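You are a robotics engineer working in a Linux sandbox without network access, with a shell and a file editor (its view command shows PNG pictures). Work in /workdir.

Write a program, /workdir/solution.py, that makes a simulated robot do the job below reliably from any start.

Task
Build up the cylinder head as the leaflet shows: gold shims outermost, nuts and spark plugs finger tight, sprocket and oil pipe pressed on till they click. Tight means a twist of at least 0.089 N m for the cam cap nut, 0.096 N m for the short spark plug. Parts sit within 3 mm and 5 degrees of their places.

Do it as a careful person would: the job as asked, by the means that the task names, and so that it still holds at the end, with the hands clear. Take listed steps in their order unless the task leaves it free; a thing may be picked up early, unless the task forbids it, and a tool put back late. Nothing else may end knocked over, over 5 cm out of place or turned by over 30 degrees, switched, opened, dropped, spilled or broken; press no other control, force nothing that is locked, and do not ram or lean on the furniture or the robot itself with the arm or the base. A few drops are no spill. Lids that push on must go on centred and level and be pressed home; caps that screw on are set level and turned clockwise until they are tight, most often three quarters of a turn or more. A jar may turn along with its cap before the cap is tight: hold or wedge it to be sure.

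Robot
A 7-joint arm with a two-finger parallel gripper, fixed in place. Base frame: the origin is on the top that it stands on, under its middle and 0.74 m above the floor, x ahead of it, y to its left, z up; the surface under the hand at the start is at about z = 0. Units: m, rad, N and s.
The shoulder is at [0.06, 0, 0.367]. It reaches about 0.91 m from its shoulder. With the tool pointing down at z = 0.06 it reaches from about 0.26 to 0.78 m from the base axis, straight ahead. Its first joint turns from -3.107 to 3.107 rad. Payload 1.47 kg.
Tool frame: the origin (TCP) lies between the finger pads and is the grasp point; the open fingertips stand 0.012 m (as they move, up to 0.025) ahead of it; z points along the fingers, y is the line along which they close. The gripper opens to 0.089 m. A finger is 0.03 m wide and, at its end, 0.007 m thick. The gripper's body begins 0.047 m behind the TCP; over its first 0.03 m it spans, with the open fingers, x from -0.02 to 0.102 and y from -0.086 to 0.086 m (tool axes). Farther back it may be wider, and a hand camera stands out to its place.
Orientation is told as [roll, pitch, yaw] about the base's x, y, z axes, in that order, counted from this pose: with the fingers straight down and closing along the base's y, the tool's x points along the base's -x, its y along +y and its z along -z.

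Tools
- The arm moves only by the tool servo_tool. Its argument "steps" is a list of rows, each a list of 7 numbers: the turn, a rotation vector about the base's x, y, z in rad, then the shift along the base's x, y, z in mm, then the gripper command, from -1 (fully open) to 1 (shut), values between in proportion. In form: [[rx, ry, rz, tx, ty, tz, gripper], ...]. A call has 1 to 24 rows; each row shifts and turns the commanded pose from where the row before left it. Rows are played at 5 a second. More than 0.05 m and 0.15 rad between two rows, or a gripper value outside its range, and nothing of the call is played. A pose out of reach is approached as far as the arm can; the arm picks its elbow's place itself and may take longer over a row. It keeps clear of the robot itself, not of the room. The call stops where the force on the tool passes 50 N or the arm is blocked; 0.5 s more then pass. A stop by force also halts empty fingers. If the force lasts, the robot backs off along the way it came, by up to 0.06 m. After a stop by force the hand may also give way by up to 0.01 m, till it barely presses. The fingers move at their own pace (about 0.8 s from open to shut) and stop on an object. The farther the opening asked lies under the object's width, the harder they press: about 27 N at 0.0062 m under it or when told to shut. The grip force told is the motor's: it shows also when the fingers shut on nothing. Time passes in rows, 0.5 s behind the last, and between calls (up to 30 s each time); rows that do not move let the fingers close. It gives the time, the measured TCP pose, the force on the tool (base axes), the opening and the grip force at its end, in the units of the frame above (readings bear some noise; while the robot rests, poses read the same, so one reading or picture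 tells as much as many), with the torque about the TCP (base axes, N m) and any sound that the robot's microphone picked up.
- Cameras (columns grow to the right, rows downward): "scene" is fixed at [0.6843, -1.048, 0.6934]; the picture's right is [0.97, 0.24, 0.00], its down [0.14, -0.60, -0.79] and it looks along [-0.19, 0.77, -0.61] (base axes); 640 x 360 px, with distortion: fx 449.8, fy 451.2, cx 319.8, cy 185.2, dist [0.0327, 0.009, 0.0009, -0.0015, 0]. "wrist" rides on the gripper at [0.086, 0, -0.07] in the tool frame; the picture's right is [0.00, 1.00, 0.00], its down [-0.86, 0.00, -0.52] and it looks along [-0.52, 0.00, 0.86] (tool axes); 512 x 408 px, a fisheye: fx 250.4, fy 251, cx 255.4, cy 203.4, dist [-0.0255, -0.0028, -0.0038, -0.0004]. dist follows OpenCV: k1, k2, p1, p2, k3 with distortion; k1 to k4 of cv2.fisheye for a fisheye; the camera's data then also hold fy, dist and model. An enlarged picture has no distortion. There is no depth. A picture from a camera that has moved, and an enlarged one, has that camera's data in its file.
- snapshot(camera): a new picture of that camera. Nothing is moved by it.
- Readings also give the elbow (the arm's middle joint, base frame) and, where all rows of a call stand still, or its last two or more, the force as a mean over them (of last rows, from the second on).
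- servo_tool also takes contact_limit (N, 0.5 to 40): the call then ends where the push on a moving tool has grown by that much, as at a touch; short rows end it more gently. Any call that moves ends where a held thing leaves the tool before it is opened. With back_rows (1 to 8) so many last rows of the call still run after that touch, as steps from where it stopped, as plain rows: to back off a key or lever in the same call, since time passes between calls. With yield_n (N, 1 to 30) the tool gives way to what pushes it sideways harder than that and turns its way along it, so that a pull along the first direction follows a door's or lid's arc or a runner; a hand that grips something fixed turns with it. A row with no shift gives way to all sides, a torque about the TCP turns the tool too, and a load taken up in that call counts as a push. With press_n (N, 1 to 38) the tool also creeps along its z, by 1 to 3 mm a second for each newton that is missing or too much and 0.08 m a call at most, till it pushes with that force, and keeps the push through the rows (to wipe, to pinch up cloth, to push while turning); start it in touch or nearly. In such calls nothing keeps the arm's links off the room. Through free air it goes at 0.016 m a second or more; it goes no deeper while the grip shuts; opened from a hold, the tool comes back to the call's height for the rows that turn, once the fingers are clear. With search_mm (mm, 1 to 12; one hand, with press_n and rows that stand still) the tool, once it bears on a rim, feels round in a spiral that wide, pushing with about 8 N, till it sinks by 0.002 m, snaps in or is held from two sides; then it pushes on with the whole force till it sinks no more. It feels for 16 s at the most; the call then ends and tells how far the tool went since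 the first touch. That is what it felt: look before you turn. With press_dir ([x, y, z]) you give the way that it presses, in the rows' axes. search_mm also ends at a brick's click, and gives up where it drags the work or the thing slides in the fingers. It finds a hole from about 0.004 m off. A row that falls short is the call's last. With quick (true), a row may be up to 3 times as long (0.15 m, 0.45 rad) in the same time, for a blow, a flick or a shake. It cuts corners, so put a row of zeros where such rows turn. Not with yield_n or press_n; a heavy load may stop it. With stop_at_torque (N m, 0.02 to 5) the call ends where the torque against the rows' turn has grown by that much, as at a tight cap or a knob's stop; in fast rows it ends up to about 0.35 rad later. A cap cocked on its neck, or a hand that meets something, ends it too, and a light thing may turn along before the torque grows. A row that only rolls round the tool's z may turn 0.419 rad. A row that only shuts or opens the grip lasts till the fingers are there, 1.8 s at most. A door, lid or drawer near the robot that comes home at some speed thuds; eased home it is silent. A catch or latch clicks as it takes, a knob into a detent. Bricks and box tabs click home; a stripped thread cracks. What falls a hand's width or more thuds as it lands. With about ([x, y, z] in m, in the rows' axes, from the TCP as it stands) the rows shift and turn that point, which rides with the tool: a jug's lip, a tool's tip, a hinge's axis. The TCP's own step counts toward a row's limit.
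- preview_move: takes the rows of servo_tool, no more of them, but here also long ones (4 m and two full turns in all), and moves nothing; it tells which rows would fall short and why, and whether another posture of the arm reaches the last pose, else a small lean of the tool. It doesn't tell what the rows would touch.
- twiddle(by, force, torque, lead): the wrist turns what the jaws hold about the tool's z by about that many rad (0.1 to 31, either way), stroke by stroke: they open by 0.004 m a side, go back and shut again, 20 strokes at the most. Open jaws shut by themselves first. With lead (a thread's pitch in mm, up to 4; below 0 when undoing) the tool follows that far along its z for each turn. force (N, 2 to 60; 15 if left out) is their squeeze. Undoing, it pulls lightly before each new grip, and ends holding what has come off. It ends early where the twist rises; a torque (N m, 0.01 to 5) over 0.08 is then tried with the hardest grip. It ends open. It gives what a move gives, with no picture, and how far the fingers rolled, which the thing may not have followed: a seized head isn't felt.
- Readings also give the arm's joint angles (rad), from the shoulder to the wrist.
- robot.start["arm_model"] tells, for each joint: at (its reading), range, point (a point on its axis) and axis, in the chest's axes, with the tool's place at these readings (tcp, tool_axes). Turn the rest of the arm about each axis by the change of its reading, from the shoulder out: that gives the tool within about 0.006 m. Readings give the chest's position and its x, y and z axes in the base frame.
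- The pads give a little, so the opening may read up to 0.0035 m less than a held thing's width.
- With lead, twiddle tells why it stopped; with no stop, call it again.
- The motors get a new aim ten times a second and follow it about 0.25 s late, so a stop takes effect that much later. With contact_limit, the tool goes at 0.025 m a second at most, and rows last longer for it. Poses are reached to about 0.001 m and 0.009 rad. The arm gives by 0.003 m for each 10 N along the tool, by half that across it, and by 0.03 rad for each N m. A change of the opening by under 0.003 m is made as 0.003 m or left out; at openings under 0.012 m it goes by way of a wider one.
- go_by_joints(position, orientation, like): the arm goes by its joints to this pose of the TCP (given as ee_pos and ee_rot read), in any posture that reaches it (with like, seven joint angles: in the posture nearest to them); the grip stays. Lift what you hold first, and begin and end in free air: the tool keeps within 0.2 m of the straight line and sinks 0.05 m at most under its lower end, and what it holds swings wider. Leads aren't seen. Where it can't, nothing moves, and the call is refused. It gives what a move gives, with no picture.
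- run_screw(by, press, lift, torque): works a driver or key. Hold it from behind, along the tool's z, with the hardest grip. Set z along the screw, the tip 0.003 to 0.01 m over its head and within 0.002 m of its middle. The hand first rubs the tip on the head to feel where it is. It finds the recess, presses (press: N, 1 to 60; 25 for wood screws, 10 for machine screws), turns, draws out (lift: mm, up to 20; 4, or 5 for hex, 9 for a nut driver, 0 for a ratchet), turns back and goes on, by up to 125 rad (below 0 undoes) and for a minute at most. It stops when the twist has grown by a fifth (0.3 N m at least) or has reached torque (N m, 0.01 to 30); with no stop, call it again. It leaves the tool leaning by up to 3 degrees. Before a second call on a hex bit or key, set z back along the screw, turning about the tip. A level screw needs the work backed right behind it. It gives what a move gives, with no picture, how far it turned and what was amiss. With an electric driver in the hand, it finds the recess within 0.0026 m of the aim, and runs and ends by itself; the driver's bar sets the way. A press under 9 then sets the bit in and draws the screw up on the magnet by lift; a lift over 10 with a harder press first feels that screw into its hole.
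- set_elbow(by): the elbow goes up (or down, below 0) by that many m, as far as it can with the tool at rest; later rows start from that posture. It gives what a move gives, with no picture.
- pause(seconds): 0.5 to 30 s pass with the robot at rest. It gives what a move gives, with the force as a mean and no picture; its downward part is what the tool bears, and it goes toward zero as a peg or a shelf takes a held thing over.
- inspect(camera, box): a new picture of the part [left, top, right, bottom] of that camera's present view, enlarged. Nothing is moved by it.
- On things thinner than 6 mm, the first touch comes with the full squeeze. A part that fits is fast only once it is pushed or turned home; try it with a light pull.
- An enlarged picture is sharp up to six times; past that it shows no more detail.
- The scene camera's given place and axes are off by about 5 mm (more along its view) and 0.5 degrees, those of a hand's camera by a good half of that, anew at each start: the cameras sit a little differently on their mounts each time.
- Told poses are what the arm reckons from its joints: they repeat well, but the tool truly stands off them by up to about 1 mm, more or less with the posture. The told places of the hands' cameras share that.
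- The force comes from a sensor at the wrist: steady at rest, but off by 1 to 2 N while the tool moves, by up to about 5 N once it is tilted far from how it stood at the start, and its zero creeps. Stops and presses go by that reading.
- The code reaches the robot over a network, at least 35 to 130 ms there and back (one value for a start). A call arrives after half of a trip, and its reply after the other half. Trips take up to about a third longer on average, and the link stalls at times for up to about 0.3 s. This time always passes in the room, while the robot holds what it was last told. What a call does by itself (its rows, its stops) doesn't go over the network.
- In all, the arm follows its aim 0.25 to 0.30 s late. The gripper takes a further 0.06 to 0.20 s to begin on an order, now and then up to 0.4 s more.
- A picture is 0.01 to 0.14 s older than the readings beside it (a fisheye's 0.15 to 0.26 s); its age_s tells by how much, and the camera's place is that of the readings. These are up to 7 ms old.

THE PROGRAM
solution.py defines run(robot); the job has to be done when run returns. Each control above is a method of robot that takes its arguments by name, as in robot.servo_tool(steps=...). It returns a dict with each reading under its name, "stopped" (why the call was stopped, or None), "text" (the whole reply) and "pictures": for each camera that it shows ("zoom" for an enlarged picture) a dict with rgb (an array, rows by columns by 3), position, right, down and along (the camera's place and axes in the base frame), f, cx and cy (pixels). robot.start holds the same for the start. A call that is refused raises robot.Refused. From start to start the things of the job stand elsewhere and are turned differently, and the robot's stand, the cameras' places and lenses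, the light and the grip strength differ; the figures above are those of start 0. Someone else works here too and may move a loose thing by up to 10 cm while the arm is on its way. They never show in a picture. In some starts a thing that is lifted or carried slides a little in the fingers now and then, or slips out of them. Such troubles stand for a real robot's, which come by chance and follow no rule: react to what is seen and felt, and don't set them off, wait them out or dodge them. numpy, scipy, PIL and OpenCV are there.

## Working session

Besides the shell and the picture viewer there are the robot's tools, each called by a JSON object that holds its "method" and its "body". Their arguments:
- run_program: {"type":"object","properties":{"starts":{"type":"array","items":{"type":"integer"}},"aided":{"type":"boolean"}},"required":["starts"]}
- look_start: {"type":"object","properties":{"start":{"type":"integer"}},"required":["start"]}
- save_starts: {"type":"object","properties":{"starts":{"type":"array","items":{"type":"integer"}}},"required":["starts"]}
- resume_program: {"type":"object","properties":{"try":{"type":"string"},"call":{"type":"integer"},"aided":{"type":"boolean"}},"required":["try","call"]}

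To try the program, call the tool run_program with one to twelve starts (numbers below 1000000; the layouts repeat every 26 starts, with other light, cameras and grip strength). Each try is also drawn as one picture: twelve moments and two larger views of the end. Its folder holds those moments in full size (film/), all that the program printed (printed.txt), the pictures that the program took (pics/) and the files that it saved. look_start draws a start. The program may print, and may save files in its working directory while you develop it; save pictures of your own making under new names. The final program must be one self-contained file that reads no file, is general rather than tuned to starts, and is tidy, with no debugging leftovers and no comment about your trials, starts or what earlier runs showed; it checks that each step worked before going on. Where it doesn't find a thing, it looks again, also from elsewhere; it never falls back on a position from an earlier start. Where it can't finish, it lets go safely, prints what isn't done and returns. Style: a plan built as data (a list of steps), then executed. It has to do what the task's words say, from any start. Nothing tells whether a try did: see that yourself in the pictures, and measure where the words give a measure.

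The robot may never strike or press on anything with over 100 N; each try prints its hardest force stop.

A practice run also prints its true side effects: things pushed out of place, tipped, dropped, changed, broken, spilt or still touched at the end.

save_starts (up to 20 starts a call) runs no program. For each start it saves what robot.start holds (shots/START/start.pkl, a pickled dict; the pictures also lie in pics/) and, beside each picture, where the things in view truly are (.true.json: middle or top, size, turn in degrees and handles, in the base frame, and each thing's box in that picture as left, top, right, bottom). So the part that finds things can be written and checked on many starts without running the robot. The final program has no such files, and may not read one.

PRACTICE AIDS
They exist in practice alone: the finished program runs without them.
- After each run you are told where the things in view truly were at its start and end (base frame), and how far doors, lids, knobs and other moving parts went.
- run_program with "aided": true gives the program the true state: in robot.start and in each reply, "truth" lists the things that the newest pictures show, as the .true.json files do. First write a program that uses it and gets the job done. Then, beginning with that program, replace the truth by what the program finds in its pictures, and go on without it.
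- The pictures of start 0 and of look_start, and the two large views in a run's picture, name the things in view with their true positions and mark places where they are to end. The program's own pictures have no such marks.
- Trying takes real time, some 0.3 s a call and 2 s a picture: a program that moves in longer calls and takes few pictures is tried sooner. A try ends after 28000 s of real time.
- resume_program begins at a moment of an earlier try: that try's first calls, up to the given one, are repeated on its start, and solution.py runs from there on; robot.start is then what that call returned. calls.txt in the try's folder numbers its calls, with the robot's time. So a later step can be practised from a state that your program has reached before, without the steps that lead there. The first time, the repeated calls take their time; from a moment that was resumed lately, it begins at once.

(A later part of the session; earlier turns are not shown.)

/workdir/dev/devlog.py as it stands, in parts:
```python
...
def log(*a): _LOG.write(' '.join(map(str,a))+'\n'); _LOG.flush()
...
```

{"method": "run_program", "body": {"starts": [0,13,4,1], "aided": true}}

```text
start 0: the program ran to its end; ended at 795 s after 546 calls; force stops 0; side effects: none; picture: runs/021_start0/film.png
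truly, at the start (base frame, m): bucket tappet middle [0.363, -0.364, 0.027], turned 53.0 degrees; gold valve shim middle [0.485, -0.575, 0.025], turned 90.0 degrees; bucket tappet middle [0.399, -0.431, 0.027], turned -159.0 degrees; blue valve shim middle [0.485, -0.528, 0.025], turned 90.0 degrees; bucket tappet middle [0.6, -0.578, 0.012], turned -180.0 degrees; blue valve shim middle [0.485, -0.434, 0.025], turned 90.0 degrees; bucket tappet middle [0.599, -0.196, 0.012], turned -115.0 degrees; gold valve shim middle [0.485, -0.481, 0.025], turned 90.0 degrees; twin camshaft middle [0.327, -0.251, 0.075], turned -109.0 degrees; cam bearing cap middle [0.32, -0.576, 0.025], turned 58.0 degrees; cam bearing cap middle [0.444, -0.474, 0.025], turned -1.0 degrees; thrust spacer middle [0.455, -0.045, 0.035], turned -180.0 degrees; cam cap nut middle [0.403, -0.584, 0.022], turned 7.0 degrees; cam cap nut middle [0.448, -0.53, 0.022], turned 177.0 degrees; cam cap nut middle [0.36, -0.309, 0.022], turned -101.0 degrees; cam cap nut middle [0.523, -0.399, 0.022], turned -141.0 degrees
truly, at the end (base frame, m): bucket tappet middle [0.458, -0.248, 0.075], turned -12.0 degrees; gold valve shim middle [0.458, -0.348, 0.088], turned 61.0 degrees; bucket tappet middle [0.458, -0.348, 0.075], turned 167.0 degrees; blue valve shim middle [0.459, -0.248, 0.088], turned 59.0 degrees; bucket tappet middle [0.458, -0.292, 0.075], turned -39.0 degrees; twin camshaft middle [0.458, -0.252, 0.103], turned -180.0 degrees; cam bearing cap middle [0.458, -0.219, 0.113], turned 91.0 degrees; cam bearing cap middle [0.459, -0.32, 0.113], turned -90.0 degrees; thrust spacer middle [0.459, -0.161, 0.102], turned 180.0 degrees; cam cap nut middle [0.435, -0.32, 0.132], turned -21.0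 degrees; cam cap nut middle [0.481, -0.32, 0.132], turned 54.0 degrees; cam cap nut middle [0.435, -0.22, 0.132], turned -65.0 degrees; cam cap nut middle [0.481, -0.22, 0.132], turned 148.0 degrees; cam sprocket middle [0.455, 0.02, 0.048], turned 0.0 degrees; copper oil pipe middle [0.36, -0.02, 0.047], turned 90.0 degrees; short spark plug middle [0.468, 0.071, 0.025], turned -178.0 degrees
Stopped: no sprocket was found.
Not done: sprocket at (122, 0); oil pipe at (0, 35); plug at

start 13: the program ran to its end; ended at 884 s after 613 calls; force stops 0; side effects: none; picture: runs/021_start13/film.png
truly, at the start (base frame, m): bucket tappet middle [0.558, -0.609, 0.013], turned -94.0 degrees; gold valve shim middle [0.435, -0.625, 0.025], turned 90.0 degrees; bucket tappet middle [0.553, -0.355, 0.012], turned 44.0 degrees; blue valve shim middle [0.435, -0.578, 0.025], turned 90.0 degrees; bucket tappet middle [0.562, -0.25, 0.013], turned -90.0 degrees; blue valve shim middle [0.435, -0.484, 0.025], turned 90.0 degrees; bucket tappet middle [0.324, -0.416, 0.027], turned -36.0 degrees; gold valve shim middle [0.435, -0.531, 0.025], turned 90.0 degrees; twin camshaft middle [0.277, -0.301, 0.075], turned -59.0 degrees; cam bearing cap middle [0.552, -0.541, 0.009], turned 102.0 degrees; cam bearing cap middle [0.252, -0.512, 0.025], turned 172.0 degrees; thrust spacer middle [0.405, -0.095, 0.035], turned -180.0 degrees; cam cap nut middle [0.375, -0.625, 0.022], turned 90.0 degrees; cam cap nut middle [0.388, -0.676, 0.007], turned 54.0 degrees; cam cap nut middle [0.398, -0.511, 0.022], turned 99.0 degrees; cam cap nut middle [0.532, -0.479, 0.022], turned 103.0 degrees
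truly, at the end (base frame, m): gold valve shim middle [0.409, -0.399, 0.088], turned 92.0 degrees; bucket tappet middle [0.408, -0.342, 0.075], turned -47.0 degrees; bucket tappet middle [0.408, -0.298, 0.075], turned 158.0 degrees; blue valve shim middle [0.408, -0.298, 0.088], turned 45.0 degrees; bucket tappet middle [0.408, -0.398, 0.075], turned 67.0 degrees; twin camshaft middle [0.408, -0.302, 0.103], turned 0.0 degrees; cam bearing cap middle [0.407, -0.27, 0.113], turned -90.0 degrees; cam bearing cap middle [0.408, -0.371, 0.113], turned 90.0 degrees; thrust spacer middle [0.408, -0.212, 0.102], turned -180.0 degrees; cam cap nut middle [0.431, -0.27, 0.132], turned -6.0 degrees; cam cap nut middle [0.385, -0.27, 0.132], turned -21.0 degrees; cam cap nut middle [0.385, -0.37, 0.126], turned 158.0 degrees; cam cap nut middle [0.431, -0.37, 0.132], turned -21.0 degrees; cam sprocket middle [0.405, -0.03, 0.048], turned 0.0 degrees; copper oil pipe middle [0.31, -0.07, 0.047], turned 90.0 degrees; short spark plug middle [0.415, -0.138, 0.025], turned 158.0 degrees
Stopped: no sprocket was found.
Not done: sprocket at (122, 0); oil pipe at (0, 35); plug at

start 4: the program ran to its end; ended at 709 s after 498 calls; force stops 0; side effects: none; picture: runs/021_start4/film.png
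truly, at the start (base frame, m): bucket tappet middle [0.651, 0.262, 0.012], turned 166.0 degrees; gold valve shim middle [0.535, 0.025, 0.025], turned 90.0 degrees; bucket tappet middle [0.352, 0.223, 0.027], turned -157.0 degrees; blue valve shim middle [0.535, 0.072, 0.025], turned 90.0 degrees; bucket tappet middle [0.417, 0.361, 0.027], turned -21.0 degrees; blue valve shim middle [0.535, 0.166, 0.025], turned 90.0 degrees; bucket tappet middle [0.413, 0.248, 0.027], turned -91.0 degrees; gold valve shim middle [0.535, 0.119, 0.025], turned 90.0 degrees; twin camshaft middle [0.377, 0.349, 0.075], turned -124.0 degrees; cam bearing cap middle [0.33, 0.004, 0.02], turned -123.0 degrees; cam bearing cap middle [0.395, 0.157, 0.025], turned -4.0 degrees; thrust spacer middle [0.505, 0.555, 0.035], turned -180.0 degrees; cam cap nut middle [0.504, 0.067, 0.022], turned 168.0 degrees; cam cap nut middle [0.475, 0.072, 0.022], turned 90.0 degrees; cam cap nut middle [0.354, 0.142, 0.022], turned 24.0 degrees; cam cap nut middle [0.351, 0.11, 0.022], turned -85.0 degrees
truly, at the end (base frame, m): bucket tappet middle [0.508, 0.252, 0.075], turned 86.0 degrees; gold valve shim middle [0.507, 0.252, 0.088], turned -180.0 degrees; bucket tappet middle [0.507, 0.308, 0.075], turned 27.0 degrees; blue valve shim middle [0.499, 0.35, 0.089], turned -78.0 degrees; blue valve shim middle [0.507, 0.308, 0.088], turned 135.0 degrees; bucket tappet middle [0.507, 0.352, 0.075], turned 15.0 degrees; twin camshaft middle [0.507, 0.349, 0.103], turned 0.0 degrees; cam bearing cap middle [0.507, 0.38, 0.113], turned -91.0 degrees; cam bearing cap middle [0.507, 0.28, 0.113], turned 90.0 degrees; thrust spacer middle [0.505, 0.555, 0.035], turned -1.0 degrees; cam cap nut middle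 [0.53, 0.38, 0.133], turned 67.0 degrees; cam cap nut middle [0.484, 0.38, 0.132], turned 9.0 degrees; cam cap nut middle [0.484, 0.28, 0.132], turned -126.0 degrees; cam cap nut middle [0.53, 0.28, 0.132], turned 114.0 degrees; cam sprocket middle [0.505, 0.62, 0.048], turned 0.0 degrees; copper oil pipe middle [0.41, 0.58, 0.047], turned 90.0 degrees
Stopped: no spacer was found.
Not done: spacer at (109, 0); sprocket at (122, 0); oil pipe

start 1: the program ran to its end; ended at 239 s after 130 calls; force stops 0; side effects: none; picture: runs/021_start1/film.png
truly, at the start (base frame, m): bucket tappet middle [0.395, -0.503, 0.027], turned -99.0 degrees; gold valve shim middle [0.485, -0.575, 0.025], turned 90.0 degrees; bucket tappet middle [0.369, -0.332, 0.027], turned 49.0 degrees; blue valve shim middle [0.485, -0.528, 0.025], turned 90.0 degrees; bucket tappet middle [0.299, -0.379, 0.027], turned -2.0 degrees; blue valve shim middle [0.485, -0.434, 0.025], turned 90.0 degrees; bucket tappet middle [0.583, -0.269, 0.027], turned 125.0 degrees; gold valve shim middle [0.485, -0.481, 0.025], turned 90.0 degrees; twin camshaft middle [0.327, -0.251, 0.075], turned -79.0 degrees; cam bearing cap middle [0.44, -0.428, 0.025], turned -4.0 degrees; cam bearing cap middle [0.313, -0.45, 0.025], turned 8.0 degrees; thrust spacer middle [0.455, -0.045, 0.035], turned -180.0 degrees; cam cap nut middle [0.399, -0.621, 0.007], turned -153.0 degrees; cam cap nut middle [0.438, -0.604, 0.022], turned -146.0 degrees; cam cap nut middle [0.365, -0.402, 0.022], turned 87.0 degrees; cam cap nut middle [0.593, -0.15, 0.007], turned 89.0 degrees
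truly, at the end (base frame, m): bucket tappet middle [0.458, -0.348, 0.075], turned -131.0 degrees; gold valve shim middle [0.485, -0.575, 0.025], turned 90.0 degrees; bucket tappet middle [0.458, -0.292, 0.075], turned 150.0 degrees; blue valve shim middle [0.485, -0.528, 0.025], turned 90.0 degrees; bucket tappet middle [0.336, -0.351, 0.027], turned -12.0 degrees; blue valve shim middle [0.485, -0.434, 0.025], turned 90.0 degrees; bucket tappet middle [0.458, -0.248, 0.075], turned 60.0 degrees; gold valve shim middle [0.485, -0.481, 0.025], turned 90.0 degrees; twin camshaft middle [0.327, -0.251, 0.075], turned -79.0 degrees; cam bearing cap middle [0.44, -0.428, 0.025], turned -4.0 degrees; cam bearing cap middle [0.313, -0.45, 0.025], turned 8.0 degrees; thrust spacer middle [0.455, -0.045, 0.035], turned 0.0 degrees; cam cap nut middle [0.399, -0.621, 0.007], turned -153.0 degrees; cam cap nut middle [0.438, -0.604, 0.022], turned -146.0 degrees; cam cap nut middle [0.365, -0.402, 0.022], turned 87.0 degrees; cam cap nut middle [0.593, -0.15, 0.007], turned 89.0 degrees
Stopped: too many tries came to nothing.
Not done: tappet at (78, 0); gold shim at (-78, 0); blue shi
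```

```bash
cd /workdir; cat > dev/lg.sh <<'E'
#!/bin/sh
grep -v "seat 0\|grip w\|track True\|gauge v\|push True\|TOUCH\|set down" /workdir/runs/$1/log.txt | cut -c1-${2:-170}
E
chmod +x dev/lg.sh; dev/lg.sh 021_start0; echo; dev/lg.sh 021_start1 | head -50
```

```text
  16.3 head (458.5,-270.6,0.0) 90.1 0.84/0.84/0.87/0.81
  36.6   straighten -0.56 0.30 -0.64 1.94 0.27 0.72 -0.18 > -1.13 0.25 -0.03 1.95 0.01 0.70 -0.01 2.5s
  40.2   verify 0.32 0.29 0.27 0.25 dropped 0
  40.2 stock cap(-306,138,24 z1.0) cap(-204,14,24 z1.0) tapp(-309,-141,12 z1.0) plug(199,139,24 z0.0) nut(-260,10,21 z1.0) tapp(-161,58,27 z1.0) tapp(73,-140,11 z1.0) nut
  77.3 examine tappet True (-94.9,95.3,27.0)z1.00 moved (-0.4,-1.2,-0.1) ev 107 109 32 19 22 38 38 120 74 m 0.74/0.75/0.35/0.28/0.29  TRUE-est(1.6,0.3,0.0) t0
  77.3 PLAN tappet at (-78, 0) (-94.9,95.3,27.0)z1.00 seat c0.1 w27 0/0 o37 > 0/0 o37 at (-78.0,0.0,105.0) 1s
  91.7 PRINT tappet at (-78, 0): the head is not where it was
 114.8 examine tappet True (-309.1,-141.1,12.2)z1.00 moved (-0.5,0.3,0.2) ev 121 120 94 51 55 48 53 49 47 109 65 107 54 m 0.80/0.79/0.65/0.43/0.44  TRUE-est(1.4,0.1,-0.2)
 114.8 PLAN tappet at (-78, 0) (-309.1,-141.1,12.2)z1.00 DOWN c2.3 w27 29/0 o35 > 20/0 o37 at (-181.3,139.3,55.8) 3s
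 146.3 examine tappet True (-161.9,59.0,27.0)z1.00 moved (-0.3,-0.7,-0.1) ev 110 110 39 25 32 46 30 119 71 m 0.75/0.75/0.44/0.31/0.35  TRUE-est(1.6,0.7,0.0) t0
 146.3 PLAN tappet at (-78, 0) (-161.9,59.0,27.0)z1.00 seat c0.1 w27 0/0 o37 > 0/0 o37 at (-78.0,0.0,105.0) 0s
 173.1 examine tappet True (73.7,-141.4,12.2)z1.00 moved (0.7,0.0,0.2) ev 132 116 52 29 29 17 13 37 94 46 113 67 m 0.87/0.78/0.45/0.33/0.34  TRUE-est(0.7,0.8,-0.2) t0
 173.1 PLAN tappet at (-22, 0) (73.7,-141.4,12.2)z1.00 seat c0.3 w27 0/0 o37 > 0/0 o37 at (-16.2,-1.6,105.0) 3s
 205.2 examine tappet True (-255.5,93.8,27.0)z1.00 moved (0.7,-0.5,-0.0) ev 94 95 21 24 7 13 13 25 19 115 58 m 0.74/0.74/0.38/0.42/0.30  TRUE-est(2.3,0.2,0.0) t0
 205.2 PLAN tappet at (22, 0) (-255.5,93.8,27.0)z1.00 seat c0.1 w27 0/0 o37 > 0/0 o37 at (22.0,-0.0,105.0) 0s
 231.8 examine tappet True (-180.2,138.7,27.0)z1.00 moved (1.1,0.4,-0.0) ev 89 110 29 9 16 63 15 118 71 m 0.72/0.82/0.45/0.37/0.29  TRUE-est(1.0,0.1,0.0) t0
 231.8 PLAN tappet at (78, 0) (-180.2,138.7,27.0)z1.00 seat c0.1 w27 0/0 o37 > 0/0 o37 at (78.0,-0.0,105.0) 1s
 253.5    said ['the tool went since the first touch: [-0.0004, 0.0, -0.01]', 'stopped in row 2: it sank and bears again, or is held from two sides; the commanded pose is
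 255.7 PLAN gold shim at (-78, 0) (-305.0,-26.4,25.0)z1.00 seat c0.7 w22 0/0 o32 > 0/0 o30 at (-78.0,0.0,114.1) 3s
 283.3 PLAN blue shim at (-22, 0) (-258.0,-26.4,25.0)z1.00 seat c0.4 w22 0/0 o32 > 0/0 o30 at (-22.0,0.0,114.1) 2s
 307.9 PLAN blue shim at (22, 0) (-164.0,-26.4,25.0)z1.00 seat c0.3 w22 0/0 o32 > 0/0 o30 at (22.0,-0.0,114.1) 2s
 331.0 PLAN gold shim at (78, 0) (-211.0,-26.4,25.0)z1.00 seat c0.3 w22 0/0 o32 > 0/0 o30 at (78.0,-0.0,114.1) 2s
 354.7 PLAN camshaft at (0, 0) (19.0,131.6,75.1)z0.00 seat c0.1 w17 0/0 o27 > 0/0 o27 at (0.0,0.0,121.7) 0s
 384.3 examine cap True (-307.0,138.3,24.6)z-1.00 moved (0.1,-0.5,0.0) ev 99 90 100 66 17 49 61 9 68 12 m 0.49/0.48/0.52/0.31/0.22  TRUE-est(1.8,0.7,0.4) t0
 384.3 PLAN cap at (-50, 0) (-307.0,138.3,24.6)z-1.00 DOWN c9.3 w64 -9/0 o74 > 59/0 o74 at (-244.9,133.6,39.9) 4s
 417.6 examine cap True (-204.0,13.6,24.9)z1.00 moved (0.7,0.4,0.3) ev 126 115 116 92 96 61 47 72 40 38 m 0.56/0.52/0.54/0.40/0.42  TRUE-est(0.6,1.3,0.1) t0
 417.6 PLAN cap at (-50, 0) (-204.0,13.6,24.9)z1.00 seat c0.8 w64 -9/0 o72 > -9/0 o74 at (-42.0,0.0,131.6) 2s
 449.7 examine cap True (-242.9,129.1,24.2)z-0.00 moved (-4.2,-2.8,0.2) ev 33 92 25 73 52 24 53 16 2 -21 m 0.38/0.52/0.36/0.37/0.34  TRUE-est(1.7,0.8,-0.2) t90
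 449.7 PLAN cap at (50, 0) (-242.9,129.1,24.2)z-0.00 seat c3.0 w64 60/0 o74 > -29/0 o69 at (67.7,0.0,122.3) 0s
 489.9 examine nut True (-260.7,10.5,22.2)z1.00 moved (-0.3,-0.4,0.6) ev 82 66 29 19 35 m 0.88/0.74/0.42/0.36/0.51  TRUE-est(1.3,0.5,-0.2) t0
 489.9 PLAN nut at (-50, -23) (-260.7,10.5,22.2)z1.00 seat c0.3 w13 0/0 o21 > 0/0 o23 at (-50.0,-23.0,157.7) 0s
 514.0    said ['fingers rolled: 2.199', 'strokes: 2'] at (-50.8,-22.8,157.5) F (0.0,0.0,0.1) w21.2
 518.9   straighten 0.06 0.49 -0.79 1.95 0.45 0.89 1.76 > -0.61 0.37 -0.04 1.96 0.02 0.83 2.05 3.7s
 524.7 examine nut True (-314.4,55.7,22.0)z1.00 moved (-0.5,0.1,0.5) ev 66 59 29 22 15 m 0.79/0.72/0.44/0.39/0.33  TRUE-est(1.0,0.3,0.0) t0
 524.7 PLAN nut at (-50, 23) (-314.4,55.7,22.0)z1.00 seat c0.2 w13 0/0 o23 > 0/0 o23 at (-50.0,23.0,157.7) 0s
 553.6    said ['fingers rolled: 2.199', 'strokes: 2'] at (-50.8,22.2,158.4) F (0.2,-0.3,0.1) w21.2
 561.5 examine nut True (-129.5,-64.5,22.2)z1.00 moved (-0.6,-0.2,0.6) ev 92 76 24 32 29 m 0.95/0.81/0.38/0.49/0.44  TRUE-est(1.0,0.2,-0.2) t0
 561.5 PLAN nut at (50, -23) (-129.5,-64.5,22.2)z1.00 seat c0.6 w15 0/0 o25 > 0/0 o25 at (50.0,-23.0,154.7) 0s
 589.8    said ['fingers rolled: 2.199', 'strokes: 2'] at (50.0,-22.9,153.5) F (-0.1,-0.2,-0.2) w24.1
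 597.3 examine nut True (-39.3,97.9,22.1)z1.00 moved (-0.0,-0.3,0.6) ev 76 64 19 -0 m 0.89/0.78/0.36/0.25  TRUE-est(1.0,0.6,-0.1) t0
 597.3 PLAN nut at (50, 23) (-39.3,97.9,22.1)z1.00 DOWN c3.9 w15 -10/0 o23 > -9/0 o25 at (-248.3,113.8,44.6) 3s
 631.6 examine nut True (-256.4,109.3,22.1)z1.00 moved (0.1,-0.6,0.6) ev 65 57 36 23 m 0.72/0.66/0.48/0.37  TRUE-est(1.2,-0.3,-0.1) t0
 631.6 PLAN nut at (50, 23) (-256.4,109.3,22.1)z1.00 seat c0.0 w13 0/0 o23 > 0/0 o23 at (50.0,23.0,154.7) 0s
 658.9    said ['fingers rolled: 2.199', 'strokes: 2'] at (49.8,22.5,155.2) F (-0.0,-0.3,-0.3) w21.2
 659.9 PLAN spacer at (109, 0) (225.2,3.6,35.0)z0.00 seat c0.9 w28 0/0 o38 > 0/0 o36 at (120.7,-0.0,124.0) 3s
 689.3 PLAN sprocket at (122, 0) (290.2,3.6,48.0)z0.00 seat c0.2 w55 0/0 o65 > 0/0 o65 at (124.0,0.0,118.2) 0s
 698.8   track False 0.37 len331 moved (-0.1,-0.6,-0.0) 
 711.1   verify 0.46 0.27 dropped 0
 711.1 stock plug(199,139,24 z0.0) plug(342,-10,25 z0.0) shims ['g', 'b', 'g', 'b'] 0s
 711.1 examine sprocket False (290.2,3.6,48.0)z0.00 moved (0.0,0.0,0.0) ev -1 117 68 m 0.60/0.70/0.51 
 711.1 PRINT sprocket at (122, 0): it is not as it was
 716.7   straighten -0.12 0.46 -0.73 1.70 0.58 1.22 -2.04 > -0.72 0.35 0.01 1.72 0.27 1.11 -1.84 2.6s
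 735.9   verify 0.50 0.33 dropped 0
 735.9 stock plug(199,139,24 z0.0) plug(342,-10,25 z0.0) shims ['g', 'b', 'g', 'b'] 1s
 744.9   straighten 0.27 0.43 -0.66 1.73 0.01 1.08 1.65 > -0.26 0.35 -0.04 1.72 -0.26 1.12 1.83 2.5s
 763.1   verify 0.41 0.27 dropped 0
 763.1 stock plug(199,139,24 z0.0) plug(342,-10,25 z0.0) shims ['g', 'b', 'g', 'b'] 1s
 784.5   straighten -0.43 -0.66 -0.61 2.73 -0.23 0.83 -0.72 > -1.02 -0.55 -0.01 2.73 0.27 0.83 -1.10 2.5s
 792.5   verify 0.33 0.26 dropped 0
 792.5 stock plug(199,139,24 z0.0) plug(342,-10,25 z0.0) shims ['g', 'b', 'g', 'b'] 1s
 792.5 PRINT Stopped: no sprocket was found.
 794.7 PRINT Not done: sprocket at (122, 0); oil pipe at (0, 35); plug at (-50, -64); plug at (50, -64)
 794.7 END real 1558s

  18.1 head (458.5,-270.7,0.0) 90.2 0.89/0.89/0.90/0.86
  37.4   straighten -0.55 0.31 -0.64 1.94 0.28 0.72 -0.20 > -1.11 0.25 -0.04 1.94 0.01 0.70 -0.01 2.5s
  41.1   verify 0.09 0.17 0.28 0.36 dropped 0
  41.1 stock cap(-179,144,24 z1.0) cap(-157,17,24 z1.0) tapp(-61,88,26 z1.0) nut(-131,92,21 z1.0) tapp(-232,62,27 z1.0) tapp(-108,159,26 z1.0) plug(305,-144,8 z-0.1) plug
  77.2 examine tappet True (-232.6,63.7,27.0)z1.00 moved (-1.0,0.3,-0.0) ev 120 122 23 7 62 10 124 87 m 0.89/0.90/0.43/0.40/0.77  TRUE-est(0.6,0.8,0.0) t0
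  77.2 PLAN tappet at (-78, 0) (-232.6,63.7,27.0)z1.00 seat c0.1 w27 0/0 o37 > 0/0 o37 at (-78.0,0.0,105.0) 1s
  98.7    said ['the tool went since the first touch: [-0.0006, 0.0003, -0.0101]', 'stopped in row 2: it sank and bears again, or is held from two sides; the commanded po
 106.3 examine tappet True (-108.2,159.1,26.8)z1.00 moved (0.3,0.6,-0.2) ev 120 119 26 -3 23 -7 -21 -5 -2 60 43 127 88 m 0.87/0.86/0.35/0.44/0.33  TRUE-est(0.6,0.9,0.2) t
 106.3 PLAN tappet at (-22, 0) (-108.2,159.1,26.8)z1.00 seat c0.1 w27 0/0 o37 > 0/0 o37 at (-22.0,0.0,105.0) 1s
 118.9 PRINT tappet at (-22, 0): the fingers did not get it
 124.4 examine tappet True (-61.3,89.2,26.7)z1.00 moved (-0.4,-0.1,-0.3) ev 127 122 25 22 11 80 25 121 82 m 0.89/0.87/0.43/0.31/0.36  TRUE-est(0.4,0.5,0.3) t0
 124.4 PLAN tappet at (-22, 0) (-61.3,89.2,26.7)z1.00 seat c0.6 w27 0/0 o35 > 0/0 o37 at (-16.2,-1.6,105.0) 3s
 161.8 examine tappet True (0.7,-125.1,27.0)z1.00 moved (0.2,-0.4,0.0) ev 69 68 -0 -9 -25 2 -5 14 -4 58 16 68 43 m 0.85/0.83/0.40/0.30/0.24  TRUE-est(0.4,0.6,-0.0) t0
 161.8 PLAN tappet at (22, 0) (0.7,-125.1,27.0)z1.00 seat c0.1 w27 0/0 o37 > 0/0 o37 at (22.0,0.0,105.0) 1s
 195.7   verify 0.89 0.74 0.95 dropped 0
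 195.7 stock cap(-179,144,24 z1.0) cap(-157,17,24 z1.0) nut(-131,92,21 z1.0) plug(305,-144,8 z-0.1) plug(189,-126,25 z0.0) nut(-350,58,6 z0.0) nut(119,-135,6 z0.0) nut(-3
 195.7 examine tappet False (-107.9,159.9,26.8)z1.00 moved (0.0,0.0,0.0) ev -64 -53 -42 -45 -47 -45 -63 0 0 0 0 209 174 m 0.26/0.30/0.37/0.30/0.28  TRUE-est(28.1,-37.0,0.
 199.4   straighten -0.46 -0.37 -0.72 2.52 -0.08 0.74 -0.80 > -1.14 -0.28 -0.06 2.52 0.27 0.76 -1.07 3.7s
 206.9 examine tappet True (-80.1,122.4,27.0)z1.00 moved (9.2,3.4,-1.5) ev -46 67 15 12 19 13 48 14 100 69 m 0.19/0.70/0.45/0.36/0.41  TRUE-est(0.3,0.4,0.0) t0
 206.9 PLAN tappet at (78, 0) (-80.1,122.4,27.0)z1.00 NONE 34s
 206.9 PRINT tappet at (78, 0): there is no way to take it
 206.9 PLAN tappet at (78, 0) (-80.1,122.4,27.0)z1.00 NONE 35s
 206.9 PRINT tappet at (78, 0): there is no way to take it
 206.9 PLAN tappet at (78, 0) (-80.1,122.4,27.0)z1.00 NONE 35s
 206.9 PRINT tappet at (78, 0): there is no way to take it
 206.9 PLAN tappet at (78, 0) (-80.1,122.4,27.0)z1.00 NONE 31s
 206.9 PRINT tappet at (78, 0): there is no way to take it
 206.9 PLAN tappet at (78, 0) (-80.1,122.4,27.0)z1.00 NONE 32s
 206.9 PRINT tappet at (78, 0): there is no way to take it
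 206.9 PLAN tappet at (78, 0) (-80.1,122.4,27.0)z1.00 NONE 37s
 206.9 PRINT tappet at (78, 0): there is no way to take it
 206.9 PLAN tappet at (78, 0) (-80.1,122.4,27.0)z1.00 NONE 38s
 206.9 PRINT tappet at (78, 0): there is no way to take it
 206.9 PLAN tappet at (78, 0) (-80.1,122.4,27.0)z1.00 NONE 37s
 206.9 PRINT tappet at (78, 0): there is no way to take it
 206.9 PLAN tappet at (78, 0) (-80.1,122.4,27.0)z1.00 NONE 38s
 206.9 PRINT tappet at (78, 0): there is no way to take it
 206.9 PLAN tappet at (78, 0) (-80.1,122.4,27.0)z1.00 NONE 37s
 206.9 PRINT tappet at (78, 0): there is no way to take it
 206.9 PLAN tappet at (78, 0) (-80.1,122.4,27.0)z1.00 NONE 39s
 206.9 PRINT tappet at (78, 0): there is no way to take it
 206.9 PLAN tappet at (78, 0) (-80.1,122.4,27.0)z1.00 NONE 38s
 206.9 PRINT tappet at (78, 0): there is no way to take it
 206.9 PRINT Stopped: too many tries came to nothing.
 239.1 PRINT Not done: tappet at (78, 0); gold shim at (-78, 0); blue shim at (-22, 0); blue shim at (22, 0); gold shim at (78, 0); camshaft at (0, 0); cap at (-50, 0); c
 239.1 END real 905s
```

```bash
cd /workdir; sed -n '/^ 106.3/,/^ 124.4/p' runs/021_start1/log.txt | cut -c1-170; echo; dev/lg.sh 021_start13 | grep -v "examine.*True\|PLAN.*seat\|fingers rolled"; echo; dev/lg.sh 021_start4 | grep -v "examine.*True\|PLAN.*seat\|fingers rolled"
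```

```text
 106.3 examine tappet True (-108.2,159.1,26.8)z1.00 moved (0.3,0.6,-0.2) ev 120 119 26 -3 23 -7 -21 -5 -2 60 43 127 88 m 0.87/0.86/0.35/0.44/0.33  TRUE-est(0.6,0.9,0.2) t
 106.3 PLAN tappet at (-22, 0) (-108.2,159.1,26.8)z1.00 seat c0.1 w27 0/0 o37 > 0/0 o37 at (-22.0,0.0,105.0) 1s
 112.1   track True 0.82 len241 moved (0.4,0.8,0.0)  TRUE-est(0.3,0.1,0.2) t0
 118.9 PRINT tappet at (-22, 0): the fingers did not get it
 124.4 examine tappet True (-61.3,89.2,26.7)z1.00 moved (-0.4,-0.1,-0.3) ev 127 122 25 22 11 80 25 121 82 m 0.89/0.87/0.43/0.31/0.36  TRUE-est(0.4,0.5,0.3) t0

  17.5 head (407.8,-319.6,0.0) 90.1 0.88/0.88/0.91/0.86
  35.0   straighten -0.50 -0.16 -0.65 2.40 -0.18 0.62 0.13 > -1.18 -0.13 0.03 2.41 0.01 0.61 -0.01 2.7s
  41.4   verify 0.28 0.31 0.30 0.35 dropped 0
  41.4 stock cap(-192,156,24 z1.0) cap(-220,-143,9 z0.0) tapp(-34,-144,11 z1.0) nut(-159,-123,21 z1.0) tapp(-96,84,27 z1.0) nut(-304,33,21 z1.0) plug(136,49,26 z0.0) nut(
 153.9 PLAN tappet at (22, 0) (-289.6,-150.4,13.5)z-0.00 DOWN c8.7 w27 39/0 o37 > 29/0 o37 at (-120.8,215.0,32.2) 5s
 172.1   straighten -1.34 1.40 0.70 0.95 -0.06 0.56 -1.18 > -1.04 1.15 0.07 0.98 0.79 0.73 -1.48 4.4s
 190.7   straighten 0.07 0.83 -0.77 1.59 0.74 1.24 0.31 > -0.52 0.65 -0.00 1.64 0.20 1.04 0.63 2.6s
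 193.9 PLAN tappet at (22, 0) (69.3,-154.3,13.5)z0.00 DOWN c2.4 w27 -19/0 o37 > 50/0 o37 at (-290.5,142.5,49.5) 7s
 222.7   straighten -0.68 1.09 -0.74 2.00 -0.38 -0.72 0.92 > -1.18 0.78 -0.03 2.10 0.12 -0.60 -0.02 2.7s
 257.2 PLAN tappet at (78, 0) (-122.3,215.5,13.5)z0.01 DOWN c2.4 w27 -19/0 o37 > 50/0 o37 at (-290.5,142.5,49.5) 9s
 469.9 PLAN cap at (50, 0) (-221.3,-143.5,9.6)z-0.00 DOWN c8.4 w64 19/0 o72 > 20/0 o74 at (421.8,13.2,25.2) 1s
 498.1   straighten -0.25 0.47 0.69 2.83 0.67 -0.52 -0.59 > 0.30 0.14 0.03 2.93 0.09 -0.27 -0.02 2.7s
 503.3   straighten -0.69 0.09 0.90 2.52 0.14 0.77 0.61 > 0.20 0.05 0.02 2.52 0.24 0.78 0.53 2.8s
 506.6 PLAN cap at (50, 0) (421.6,18.9,9.2)z-0.00 DOWN c2.7 w64 -10/0 o74 > 60/0 o74 at (427.5,-77.5,25.8) 1s
 530.8   straighten 1.56 0.96 -0.89 2.35 -1.04 0.41 2.71 > 0.68 0.43 -0.02 2.38 -1.50 1.03 2.77 3.0s
 597.4   straighten -0.12 0.45 -0.72 1.98 0.40 0.85 1.93 > -0.75 0.35 -0.04 2.00 0.03 0.81 2.17 3.6s
 605.0 PLAN nut at (-50, 23) (-356.2,19.9,6.7)z1.00 DOWN c2.0 w13 20/0 o21 > 9/0 o23 at (-137.9,108.3,44.9) 2s
 643.0    said ['stopped in row 7: the held thing left the tool; the commanded pose is now the measured one'] at (-50.3,23.1,170.4) F (-0.3,-0.3,0.6) w0.0
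 643.0 PRINT nut at (-50, 23): stopped on the way
 650.5   verify 0.35 0.99 dropped 0
 650.5 stock nut(-304,33,21 z1.0) plug(136,49,26 z0.0) nut(-135,109,21 z1.0) plug(182,-7,25 z0.0) nut(-193,4,21 z1.0) shims ['g', 'b', 'g', 'b'] 1s
 788.5   track False 0.30 len331 moved (-0.3,0.1,0.0) 
 801.6   verify 0.37 0.52 dropped 0
 801.6 stock plug(136,49,26 z0.0) plug(182,-7,25 z0.0) shims ['g', 'b', 'g', 'b'] 0s
 801.6 examine sprocket False (290.2,3.6,48.0)z0.00 moved (0.0,0.0,0.0) ev -11 96 133 m 0.57/0.68/0.74 
 801.6 PRINT sprocket at (122, 0): it is not as it was
 808.1   straighten -0.02 0.50 -1.00 1.76 0.69 1.26 -2.12 > -0.84 0.30 -0.00 1.79 0.28 1.10 -1.85 3.6s
 820.5   straighten -0.58 -0.23 -0.67 2.38 0.12 1.00 -1.82 > -1.30 -0.18 0.01 2.38 0.29 1.02 -1.96 2.5s
 828.1   verify 0.37 0.38 dropped 0
 828.1 stock plug(136,49,26 z0.0) plug(182,-7,25 z0.0) shims ['g', 'b', 'g', 'b'] 1s
 853.5   verify 0.47 0.34 dropped 0
 853.5 stock plug(136,49,26 z0.0) plug(182,-7,25 z0.0) shims ['g', 'b', 'g', 'b'] 1s
 875.3   straighten -0.62 -0.04 -0.69 2.26 0.24 0.76 -1.03 > -0.97 -0.03 -0.34 2.26 0.26 0.76 -1.04 2.5s
 881.4   verify 0.30 0.35 dropped 0
 881.4 stock plug(136,49,26 z0.0) plug(182,-7,25 z0.0) shims ['g', 'b', 'g', 'b'] 1s
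 881.4 PRINT Stopped: no sprocket was found.
 883.6 PRINT Not done: sprocket at (122, 0); oil pipe at (0, 35); plug at (-50, -64); plug at (50, -64)
 883.6 END real 1704s

  17.5 head (507.7,330.5,0.0) 90.0 0.89/0.89/0.91/0.89
  36.8   verify 0.24 0.29 0.29 0.31 dropped 0
  36.8 stock cap(-172,112,24 z1.0) cap(-325,177,21 z0.9) tapp(30,90,27 z1.0) plug(259,-116,25 z0.0) nut(-187,153,21 z1.0) plug(163,93,23 z0.1) nut(-219,156,21 z1.0) tapp(
 101.2   straighten 1.15 0.53 -0.68 2.05 0.48 0.73 1.48 > 0.51 0.33 -0.01 2.05 -0.01 0.76 1.82 2.6s
 245.5    said ['stopped in row 1: the held thing left the tool; the commanded pose is now the measured one'] at (-259.7,-27.3,51.0) F (-0.0,0.2,1.2) w0.0
 247.5 PRINT blue shim at (-22, 0): the fingers did not get it
 315.6    said ['the tool went since the first touch: [-0.0082, -0.0006, -0.0015]'] at (26.6,6.3,113.9) F (0.0,0.7,7.2) w22.1
 340.8 PRINT gold shim at (78, 0): the fingers did not get it
 502.5   straighten 0.89 -0.20 -0.62 2.88 -0.18 0.40 -0.81 > 0.35 -0.16 -0.01 2.89 0.10 0.38 -1.01 3.2s
 606.6 PRINT spacer at (109, 0): the head is not where it was
 636.5   verify 0.22 0.46 dropped 0
 636.5 stock plug(259,-116,25 z0.0) plug(163,93,23 z0.1) shims ['g', 'b', 'g', 'b'] 0s
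 636.5 examine spacer False (224.6,3.1,34.8)z-0.00 moved (0.0,0.0,0.0) ev 2 56 118 m 0.90/0.62/0.67  TRUE-est(-0.2,0.1,0.2) t90
 645.4   straighten 0.20 1.28 0.65 0.75 0.25 1.11 -1.60 > 0.39 1.22 0.10 0.72 0.81 1.22 -1.76 2.2s
 659.6   verify 0.44 0.35 dropped 0
 659.6 stock plug(259,-116,25 z0.0) plug(163,93,23 z0.1) shims ['g', 'b', 'g', 'b'] 1s
 668.6   straighten 1.31 0.79 -0.89 1.32 0.36 1.26 1.44 > 0.76 0.62 -0.02 1.32 -0.25 1.24 1.77 2.7s
 685.2   verify 0.06 0.33 dropped 0
 685.2 stock plug(259,-116,25 z0.0) plug(163,93,23 z0.1) shims ['g', 'b', 'g', 'b'] 1s
 707.3   verify 0.23 0.42 dropped 0
 707.3 stock plug(259,-116,25 z0.0) plug(163,93,23 z0.1) shims ['g', 'b', 'g', 'b'] 1s
 707.3 PRINT Stopped: no spacer was found.
 709.3 PRINT Not done: spacer at (109, 0); sprocket at (122, 0); oil pipe at (0, 35); plug at (-50, -64); plug at (50, -64)
 709.3 END real 1482s
```

```bash
cd /workdir; awk '$1>228 && $1<385' runs/021_start4/log.txt | cut -c1-200; awk '$1>585 && $1<640' runs/021_start4/log.txt | cut -c1-200
```

```text
 228.3   seat 0.94/0.96 slid (-0.4,-0.0,0.5) dhand(0.0,-0.0,0.0) (-0.0,0.0,-0.0) head 0.81 (-0.6,-0.3,-0.4) off (0.6,0.5,16.0)  TRUE-est(-0.3,0.4,0.4) t0
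 229.5   seat 0.94/0.94 slid (-0.1,-0.0,0.1) dhand(0.0,-0.0,0.0) (0.0,-0.0,-0.0) head 0.80 (-0.3,-0.3,-0.4) off (-0.5,-0.2,4.5)  TRUE-est(-0.6,0.2,0.0) t1
 232.4    said ['stopped in row 5: TOUCH'] at (-78.3,-0.0,111.9) F (0.1,0.0,0.7) w22.1
 232.4   push True gap 0.7 aside 0.4 F (0.1,0.0,0.7)
 234.4   gauge views 1 best 0.97 head 0.82 gap 1.9 aside 0.0  TRUE-est(-0.5,-0.4,-1.9) t0
 234.4 PLAN blue shim at (-22, 0) (-258.0,-26.4,25.0)z1.00 seat c0.3 w22 0/0 o32 > 0/0 o30 at (-22.0,0.0,114.1) 1s
 240.8   track True 0.99 len75 moved (-0.6,-0.9,0.0)  TRUE-est(0.2,-0.3,-0.0) t0
 245.5    said ['stopped in row 1: the held thing left the tool; the commanded pose is now the measured one'] at (-259.7,-27.3,51.0) F (-0.0,0.2,1.2) w0.0
 247.5 PRINT blue shim at (-22, 0): the fingers did not get it
 247.5 PLAN blue shim at (-22, 0) (-164.0,-26.4,25.0)z1.00 seat c0.3 w22 0/0 o32 > 0/0 o30 at (-22.0,0.0,114.1) 3s
 251.1   track True 0.98 len75 moved (-0.2,-1.1,0.0)  TRUE-est(-0.3,0.1,-0.0) t0
 255.4   grip w22.1 0.99 dhand(-0.1,0.7,-0.0) (0.0,-0.1,-0.0)  TRUE-est(0.5,0.8,-0.0) t1
 259.7   seat 0.92/0.92 slid (-0.1,-0.0,0.1) dhand(-0.0,-0.0,-0.0) (0.0,-0.0,-0.0) head 0.64 (-0.0,0.2,-0.9) off (0.4,-0.4,15.9)  TRUE-est(-0.6,-0.0,-0.0) t0
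 260.9   seat 0.89/0.92 slid (-0.3,-0.0,0.5) dhand(0.0,-0.0,0.0) (0.0,-0.0,-0.0) head 0.76 (-0.2,0.0,-0.7) off (0.0,0.3,4.7)  TRUE-est(-0.2,0.4,0.0) t1
 263.6    said ['stopped in row 5: TOUCH'] at (-21.9,0.2,112.0) F (-0.1,0.1,0.5) w22.1
 263.6   push True gap 1.1 aside 0.5 F (-0.1,0.1,0.5)
 266.2   gauge views 1 best 0.88 head 0.75 gap 1.0 aside 0.0  TRUE-est(-0.4,-0.3,-1.0) t0
 274.6 examine blue shim True (-246.6,-22.9,17.0)z1.00 moved (-4.3,12.0,-8.0) ev -48 12 m 0.18/0.37  TRUE-est(3.1,-1.6,4.0) t26
 274.6 PLAN blue shim at (22, 0) (-246.6,-22.9,17.0)z1.00 seat c1.7 w22 0/0 o27 > 0/0 o30 at (16.2,-1.6,114.1) 1s
 279.6   track True 0.73 len60 moved (0.9,-1.6,0.0)  TRUE-est(2.3,0.0,4.0) t26
 283.8   grip w22.1 0.69 dhand(0.4,0.6,0.0) (0.0,-0.0,0.0)  TRUE-est(1.8,-0.4,4.0) t25
 291.6   seat 0.40/0.71 slid (-0.6,0.0,-2.0) dhand(-0.6,0.0,-1.9) (-0.0,-17.2,-0.0) head 0.59 (0.0,0.0,-0.8) off (2.1,-0.5,18.5)  TRUE-est(-3.1,-2.1,2.4) t25
 293.3   seat 0.67/0.79 slid (0.1,0.1,-0.3) dhand(0.0,0.0,0.0) (-0.0,-0.0,0.0) head 0.82 (1.8,-1.5,-0.4) off (-1.8,1.1,4.3)  TRUE-est(-1.9,-1.3,3.1) t10
 294.5   seat 0.66/0.79 slid (-0.4,0.1,0.2) dhand(-0.3,0.1,0.2) (-0.0,-8.6,-0.0) head 0.80 (1.2,-1.3,-0.6) off (1.0,0.2,4.1)  TRUE-est(-2.1,-1.6,3.4) t11
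 295.9   seat 0.61/0.82 slid (0.3,0.0,0.3) dhand(0.0,0.0,0.0) (-0.0,-0.0,-0.0) head 0.78 (1.6,-1.6,-0.4) off (-0.0,0.4,5.0)  TRUE-est(-1.4,-1.7,4.4) t8
 298.4    said ['stopped in row 3: TOUCH'] at (27.0,-1.4,115.9) F (-0.2,0.4,1.2) w22.1
 315.6    said ['the tool went since the first touch: [-0.0082, -0.0006, -0.0015]'] at (26.6,6.3,113.9) F (0.0,0.7,7.2) w22.1
 316.6   push True gap 3.1 aside 7.4 F (0.1,0.4,4.3)
 326.6   gauge views 2 best 0.64 head 0.75/0.80 gap -0.2 aside 0.2  TRUE-est(-1.0,5.5,1.2) t0
 326.6 PLAN gold shim at (78, 0) (-211.0,-26.4,25.0)z1.00 seat c0.3 w22 0/0 o32 > 0/0 o30 at (78.0,0.0,114.1) 2s
 333.9   track True 0.71 len75 moved (1.4,-2.1,-0.0)  TRUE-est(-0.3,-1.0,0.0) t0
 340.8 PRINT gold shim at (78, 0): the fingers did not get it
 347.4 examine gold shim True (-206.0,-28.7,24.9)z1.00 moved (0.1,3.6,-0.1) ev 36 12 m 0.90/0.55  TRUE-est(0.1,0.1,0.1) t0
 347.4 PLAN gold shim at (78, 0) (-206.0,-28.7,24.9)z1.00 seat c0.3 w22 0/0 o32 > 0/0 o30 at (78.0,0.0,114.1) 1s
 350.4   track True 0.99 len75 moved (0.9,-0.5,0.0)  TRUE-est(-0.8,0.6,0.1) t0
 354.7   grip w22.3 0.98 dhand(0.0,0.7,-0.0) (-0.0,-0.0,0.0)  TRUE-est(-0.1,0.7,0.1) t0
 359.4   seat 0.95/0.95 slid (-0.6,-0.0,0.7) dhand(-0.0,-0.0,-0.0) (-0.0,0.0,0.0) head 0.62 (0.3,-1.6,-0.9) off (-1.1,2.7,15.6)  TRUE-est(-0.3,0.5,0.4) t1
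 360.6   seat 0.94/0.97 slid (-0.0,-0.0,0.1) dhand(0.0,-0.0,0.0) (-0.0,-0.0,-0.0) head 0.63 (0.0,0.0,-0.3) off (-1.0,0.9,4.7)  TRUE-est(-0.7,0.5,-0.3) t0
 361.8   seat 0.97/0.97 slid (-0.0,-0.0,0.1) dhand(0.0,-0.0,0.0) (-0.0,-0.0,0.0) head 0.62 (-0.3,0.5,-0.4) off (-0.2,-0.1,4.6)  TRUE-est(-1.2,-0.0,-0.1) t0
 364.5    said ['stopped in row 4: TOUCH'] at (77.1,0.4,112.0) F (0.1,-0.1,0.5) w22.3
 364.5   push True gap 1.4 aside 0.8 F (0.1,-0.1,0.5)
 367.2   gauge views 1 best 0.98 head 0.61 gap 0.4 aside 0.0  TRUE-est(-0.6,0.4,-0.4) t0
 367.2 PLAN camshaft at (0, 0) (19.0,131.6,75.1)z0.00 seat c0.1 w17 0/0 o27 > 0/0 o27 at (0.0,0.0,121.7) 0s
 372.7   track True 0.64 len1200 moved (-0.7,0.5,-0.1)  TRUE-est(-0.0,-0.8,-0.0) t90
 377.0   grip w17.5 0.62 dhand(0.4,0.3,0.1) (0.0,-0.2,0.1)  TRUE-est(-0.5,-0.3,-0.1) t90
 380.5   seat 0.60/0.67 slid (-0.9,-0.1,1.7) dhand(0.0,-0.0,0.0) (0.0,-0.0,0.0) head 0.63 (0.0,-0.0,-0.4) off (1.3,-2.0,25.1)  TRUE-est(-1.3,-0.6,0.2) t90
 382.0   seat 0.58/0.66 slid (-1.0,-0.1,1.7) dhand(0.0,-0.0,0.0) (0.0,0.0,0.0) head 0.71 (0.8,-1.8,-0.3) off (-0.5,1.1,14.2)  TRUE-est(-1.3,0.0,-0.0) t91
 383.5   seat 0.58/0.65 slid (-1.0,-0.1,1.6) dhand(-0.0,-0.0,0.0) (0.0,-0.0,0.0) head 0.74 (0.3,-2.1,-0.2) off (0.2,1.0,13.8)  TRUE-est(-0.5,-0.5,0.4) t91
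 587.5    said ['fingers rolled: 2.199', 'strokes: 2'] at (51.2,23.9,157.1) F (0.2,-0.2,0.3) w21.1
 588.5   gauge views 1 best 0.72 head 0.77 gap 6.7 aside 0.0  TRUE-est(-0.6,1.0,-0.2) t0
 588.5 PLAN spacer at (109, 0) (225.2,3.6,35.0)z0.00 seat c1.2 w28 20/0 o36 > 20/0 o36 at (112.9,0.0,126.5) 1s
 598.5   track True 0.86 len129 moved (0.0,0.1,-0.0)  TRUE-est(-0.8,-0.6,0.0) t90
 602.5   grip w28.1 0.77 dhand(0.2,0.7,0.1) (-0.0,-0.1,0.0)  TRUE-est(-1.1,0.1,0.1) t90
 606.6   seat 0.80/0.85 slid (-1.2,-0.1,1.1) dhand(-0.0,-0.0,-0.0) (-0.0,-0.0,0.0) head 0.30 (0.3,2.0,-0.0) off (43.2,-2.0,-1.3)  TRUE-est(-1.1,-0.0,0.3) t90
 606.6 PRINT spacer at (109, 0): the head is not where it was
 618.7    said ['stopped in row 6: TOUCH'] at (227.6,3.5,58.0) F (0.2,-0.2,1.0) w28.1
 622.9   set down 0.82/0.81/0.86/0.38/0.60/0.60
 636.5   verify 0.22 0.46 dropped 0
 636.5 stock plug(259,-116,25 z0.0) plug(163,93,23 z0.1) shims ['g', 'b', 'g', 'b'] 0s
 636.5 examine spacer False (224.6,3.1,34.8)z-0.00 moved (0.0,0.0,0.0) ev 2 56 118 m 0.90/0.62/0.67  TRUE-est(-0.2,0.1,0.2) t90
```

```bash
cd /workdir; awk '$1>622 && $1<700' runs/021_start13/log.txt | cut -c1-200; awk '$1>80 && $1<112' runs/021_start0/log.txt | cut -c1-200
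```

```text
 624.2    said ['stopped in row 6: TOUCH'] at (-138.1,107.7,44.6) F (-0.3,-0.6,1.1) w12.7
 625.4    said ['stopped in row 1: TOUCH'] at (-138.2,108.2,44.6) F (-0.5,-0.4,1.3) w12.7
 627.4   set down 0.33/0.97/0.57/0.29/0.97/0.97
 633.0 examine nut True (-191.5,9.9,21.7)z1.00 moved (0.6,-0.8,0.2) ev 87 85 37 22 m 0.94/0.93/0.54/0.38  TRUE-est(0.1,0.2,0.3) t0
 633.0 PLAN nut at (-50, 23) (-191.5,9.9,21.7)z1.00 seat c0.0 w13 0/0 o23 > 0/0 o23 at (-50.0,23.0,154.7) 0s
 635.5   track True 0.99 len126 moved (0.3,-0.1,0.0)  TRUE-est(-0.2,0.3,0.2) t0
 639.9   grip w12.7 0.93 dhand(-0.1,-0.0,-0.0) (-0.0,-0.0,-0.0)  TRUE-est(-0.6,-0.5,0.2) t0
 643.0    said ['stopped in row 7: the held thing left the tool; the commanded pose is now the measured one'] at (-50.3,23.1,170.4) F (-0.3,-0.3,0.6) w0.0
 643.0 PRINT nut at (-50, 23): stopped on the way
 650.5   verify 0.35 0.99 dropped 0
 650.5 stock nut(-304,33,21 z1.0) plug(136,49,26 z0.0) nut(-135,109,21 z1.0) plug(182,-7,25 z0.0) nut(-193,4,21 z1.0) shims ['g', 'b', 'g', 'b'] 1s
 659.4 examine nut True (-194.2,5.4,21.5)z1.00 moved (-0.4,-0.4,-0.0) ev 94 94 39 25 21 m 0.96/0.96/0.52/0.39/0.35  TRUE-est(-0.2,-0.3,0.5) t180
 659.4 PLAN nut at (-50, 23) (-194.2,5.4,21.5)z1.00 seat c0.0 w13 0/0 o23 > 0/0 o23 at (-50.0,23.0,154.7) 0s
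 664.1   track True 0.99 len126 moved (-0.3,-0.3,0.0)  TRUE-est(0.1,0.0,0.5) t180
 668.5   grip w13.2 0.91 dhand(-0.3,-0.0,-0.0) (-0.0,-0.0,-0.0)  TRUE-est(-0.3,0.1,0.5) t180
 672.6   seat 0.85/0.85 slid (0.6,-0.0,-0.5) dhand(0.0,-0.0,0.0) (-0.0,0.0,0.0) head 0.77 (-1.1,0.4,0.3) off (1.5,-0.5,22.1)  TRUE-est(0.2,0.2,0.1) t180
 674.7   seat 0.85/0.87 slid (0.1,-0.0,-0.2) dhand(0.0,-0.0,-0.0) (-0.0,-0.0,-0.0) head 0.74 (-0.2,-0.2,0.5) off (-0.5,-0.2,11.6)  TRUE-est(-0.5,-0.6,-0.6) t180
 677.9    said ['stopped in row 5: TOUCH'] at (-51.4,22.6,154.2) F (0.2,-0.4,0.7) w13.2
 677.9   push True gap 6.1 aside 0.7 F (0.2,-0.4,0.7)
 685.6    said ['fingers rolled: 2.199', 'strokes: 2'] at (-51.2,22.9,154.2) F (-0.4,-0.3,0.4) w21.3
 686.6   gauge views 1 best 0.92 head 0.87 gap -0.5 aside 0.3  TRUE-est(-0.6,-0.2,1.0) t180
 692.8 examine nut True (-305.4,33.5,21.5)z1.00 moved (-0.2,-0.7,-0.1) ev 90 90 25 35 27 m 0.95/0.95/0.40/0.49/0.43  TRUE-est(0.1,-0.3,0.5) t0
 692.8 PLAN nut at (50, -23) (-305.4,33.5,21.5)z1.00 seat c0.6 w13 0/0 o21 > 0/0 o23 at (50.0,-23.0,157.7) 0s
 695.5   track True 1.00 len126 moved (0.1,-0.5,0.0)  TRUE-est(-0.0,0.3,0.5) t0
 699.9   grip w12.7 0.85 dhand(-0.6,0.0,-0.0) (-0.0,-0.0,-0.0)  TRUE-est(-0.5,-0.2,0.5) t0
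  82.0   track True 0.87 len241 moved (0.3,0.6,0.1)  TRUE-est(1.4,-0.3,-0.0) t0
  86.4   grip w26.8 0.83 dhand(-0.3,-0.0,-0.1) (-0.1,-0.2,0.0)  TRUE-est(1.8,-0.7,-0.1) t0
  91.7   seat 0.75/0.77 slid (0.6,0.0,-0.6) dhand(0.0,0.0,-0.0) (0.0,-0.0,0.0) head 0.32 (-0.1,-0.9,0.3) off (0.4,1.2,28.2)  TRUE-est(1.3,0.1,-0.4) t0
  91.7 PRINT tappet at (-78, 0): the head is not where it was
 102.0    said ['stopped in row 6: TOUCH'] at (-254.7,94.4,56.6) F (-0.1,0.0,0.3) w26.8
 105.4   set down 0.83/0.86/0.61/0.39/0.86/0.85
```

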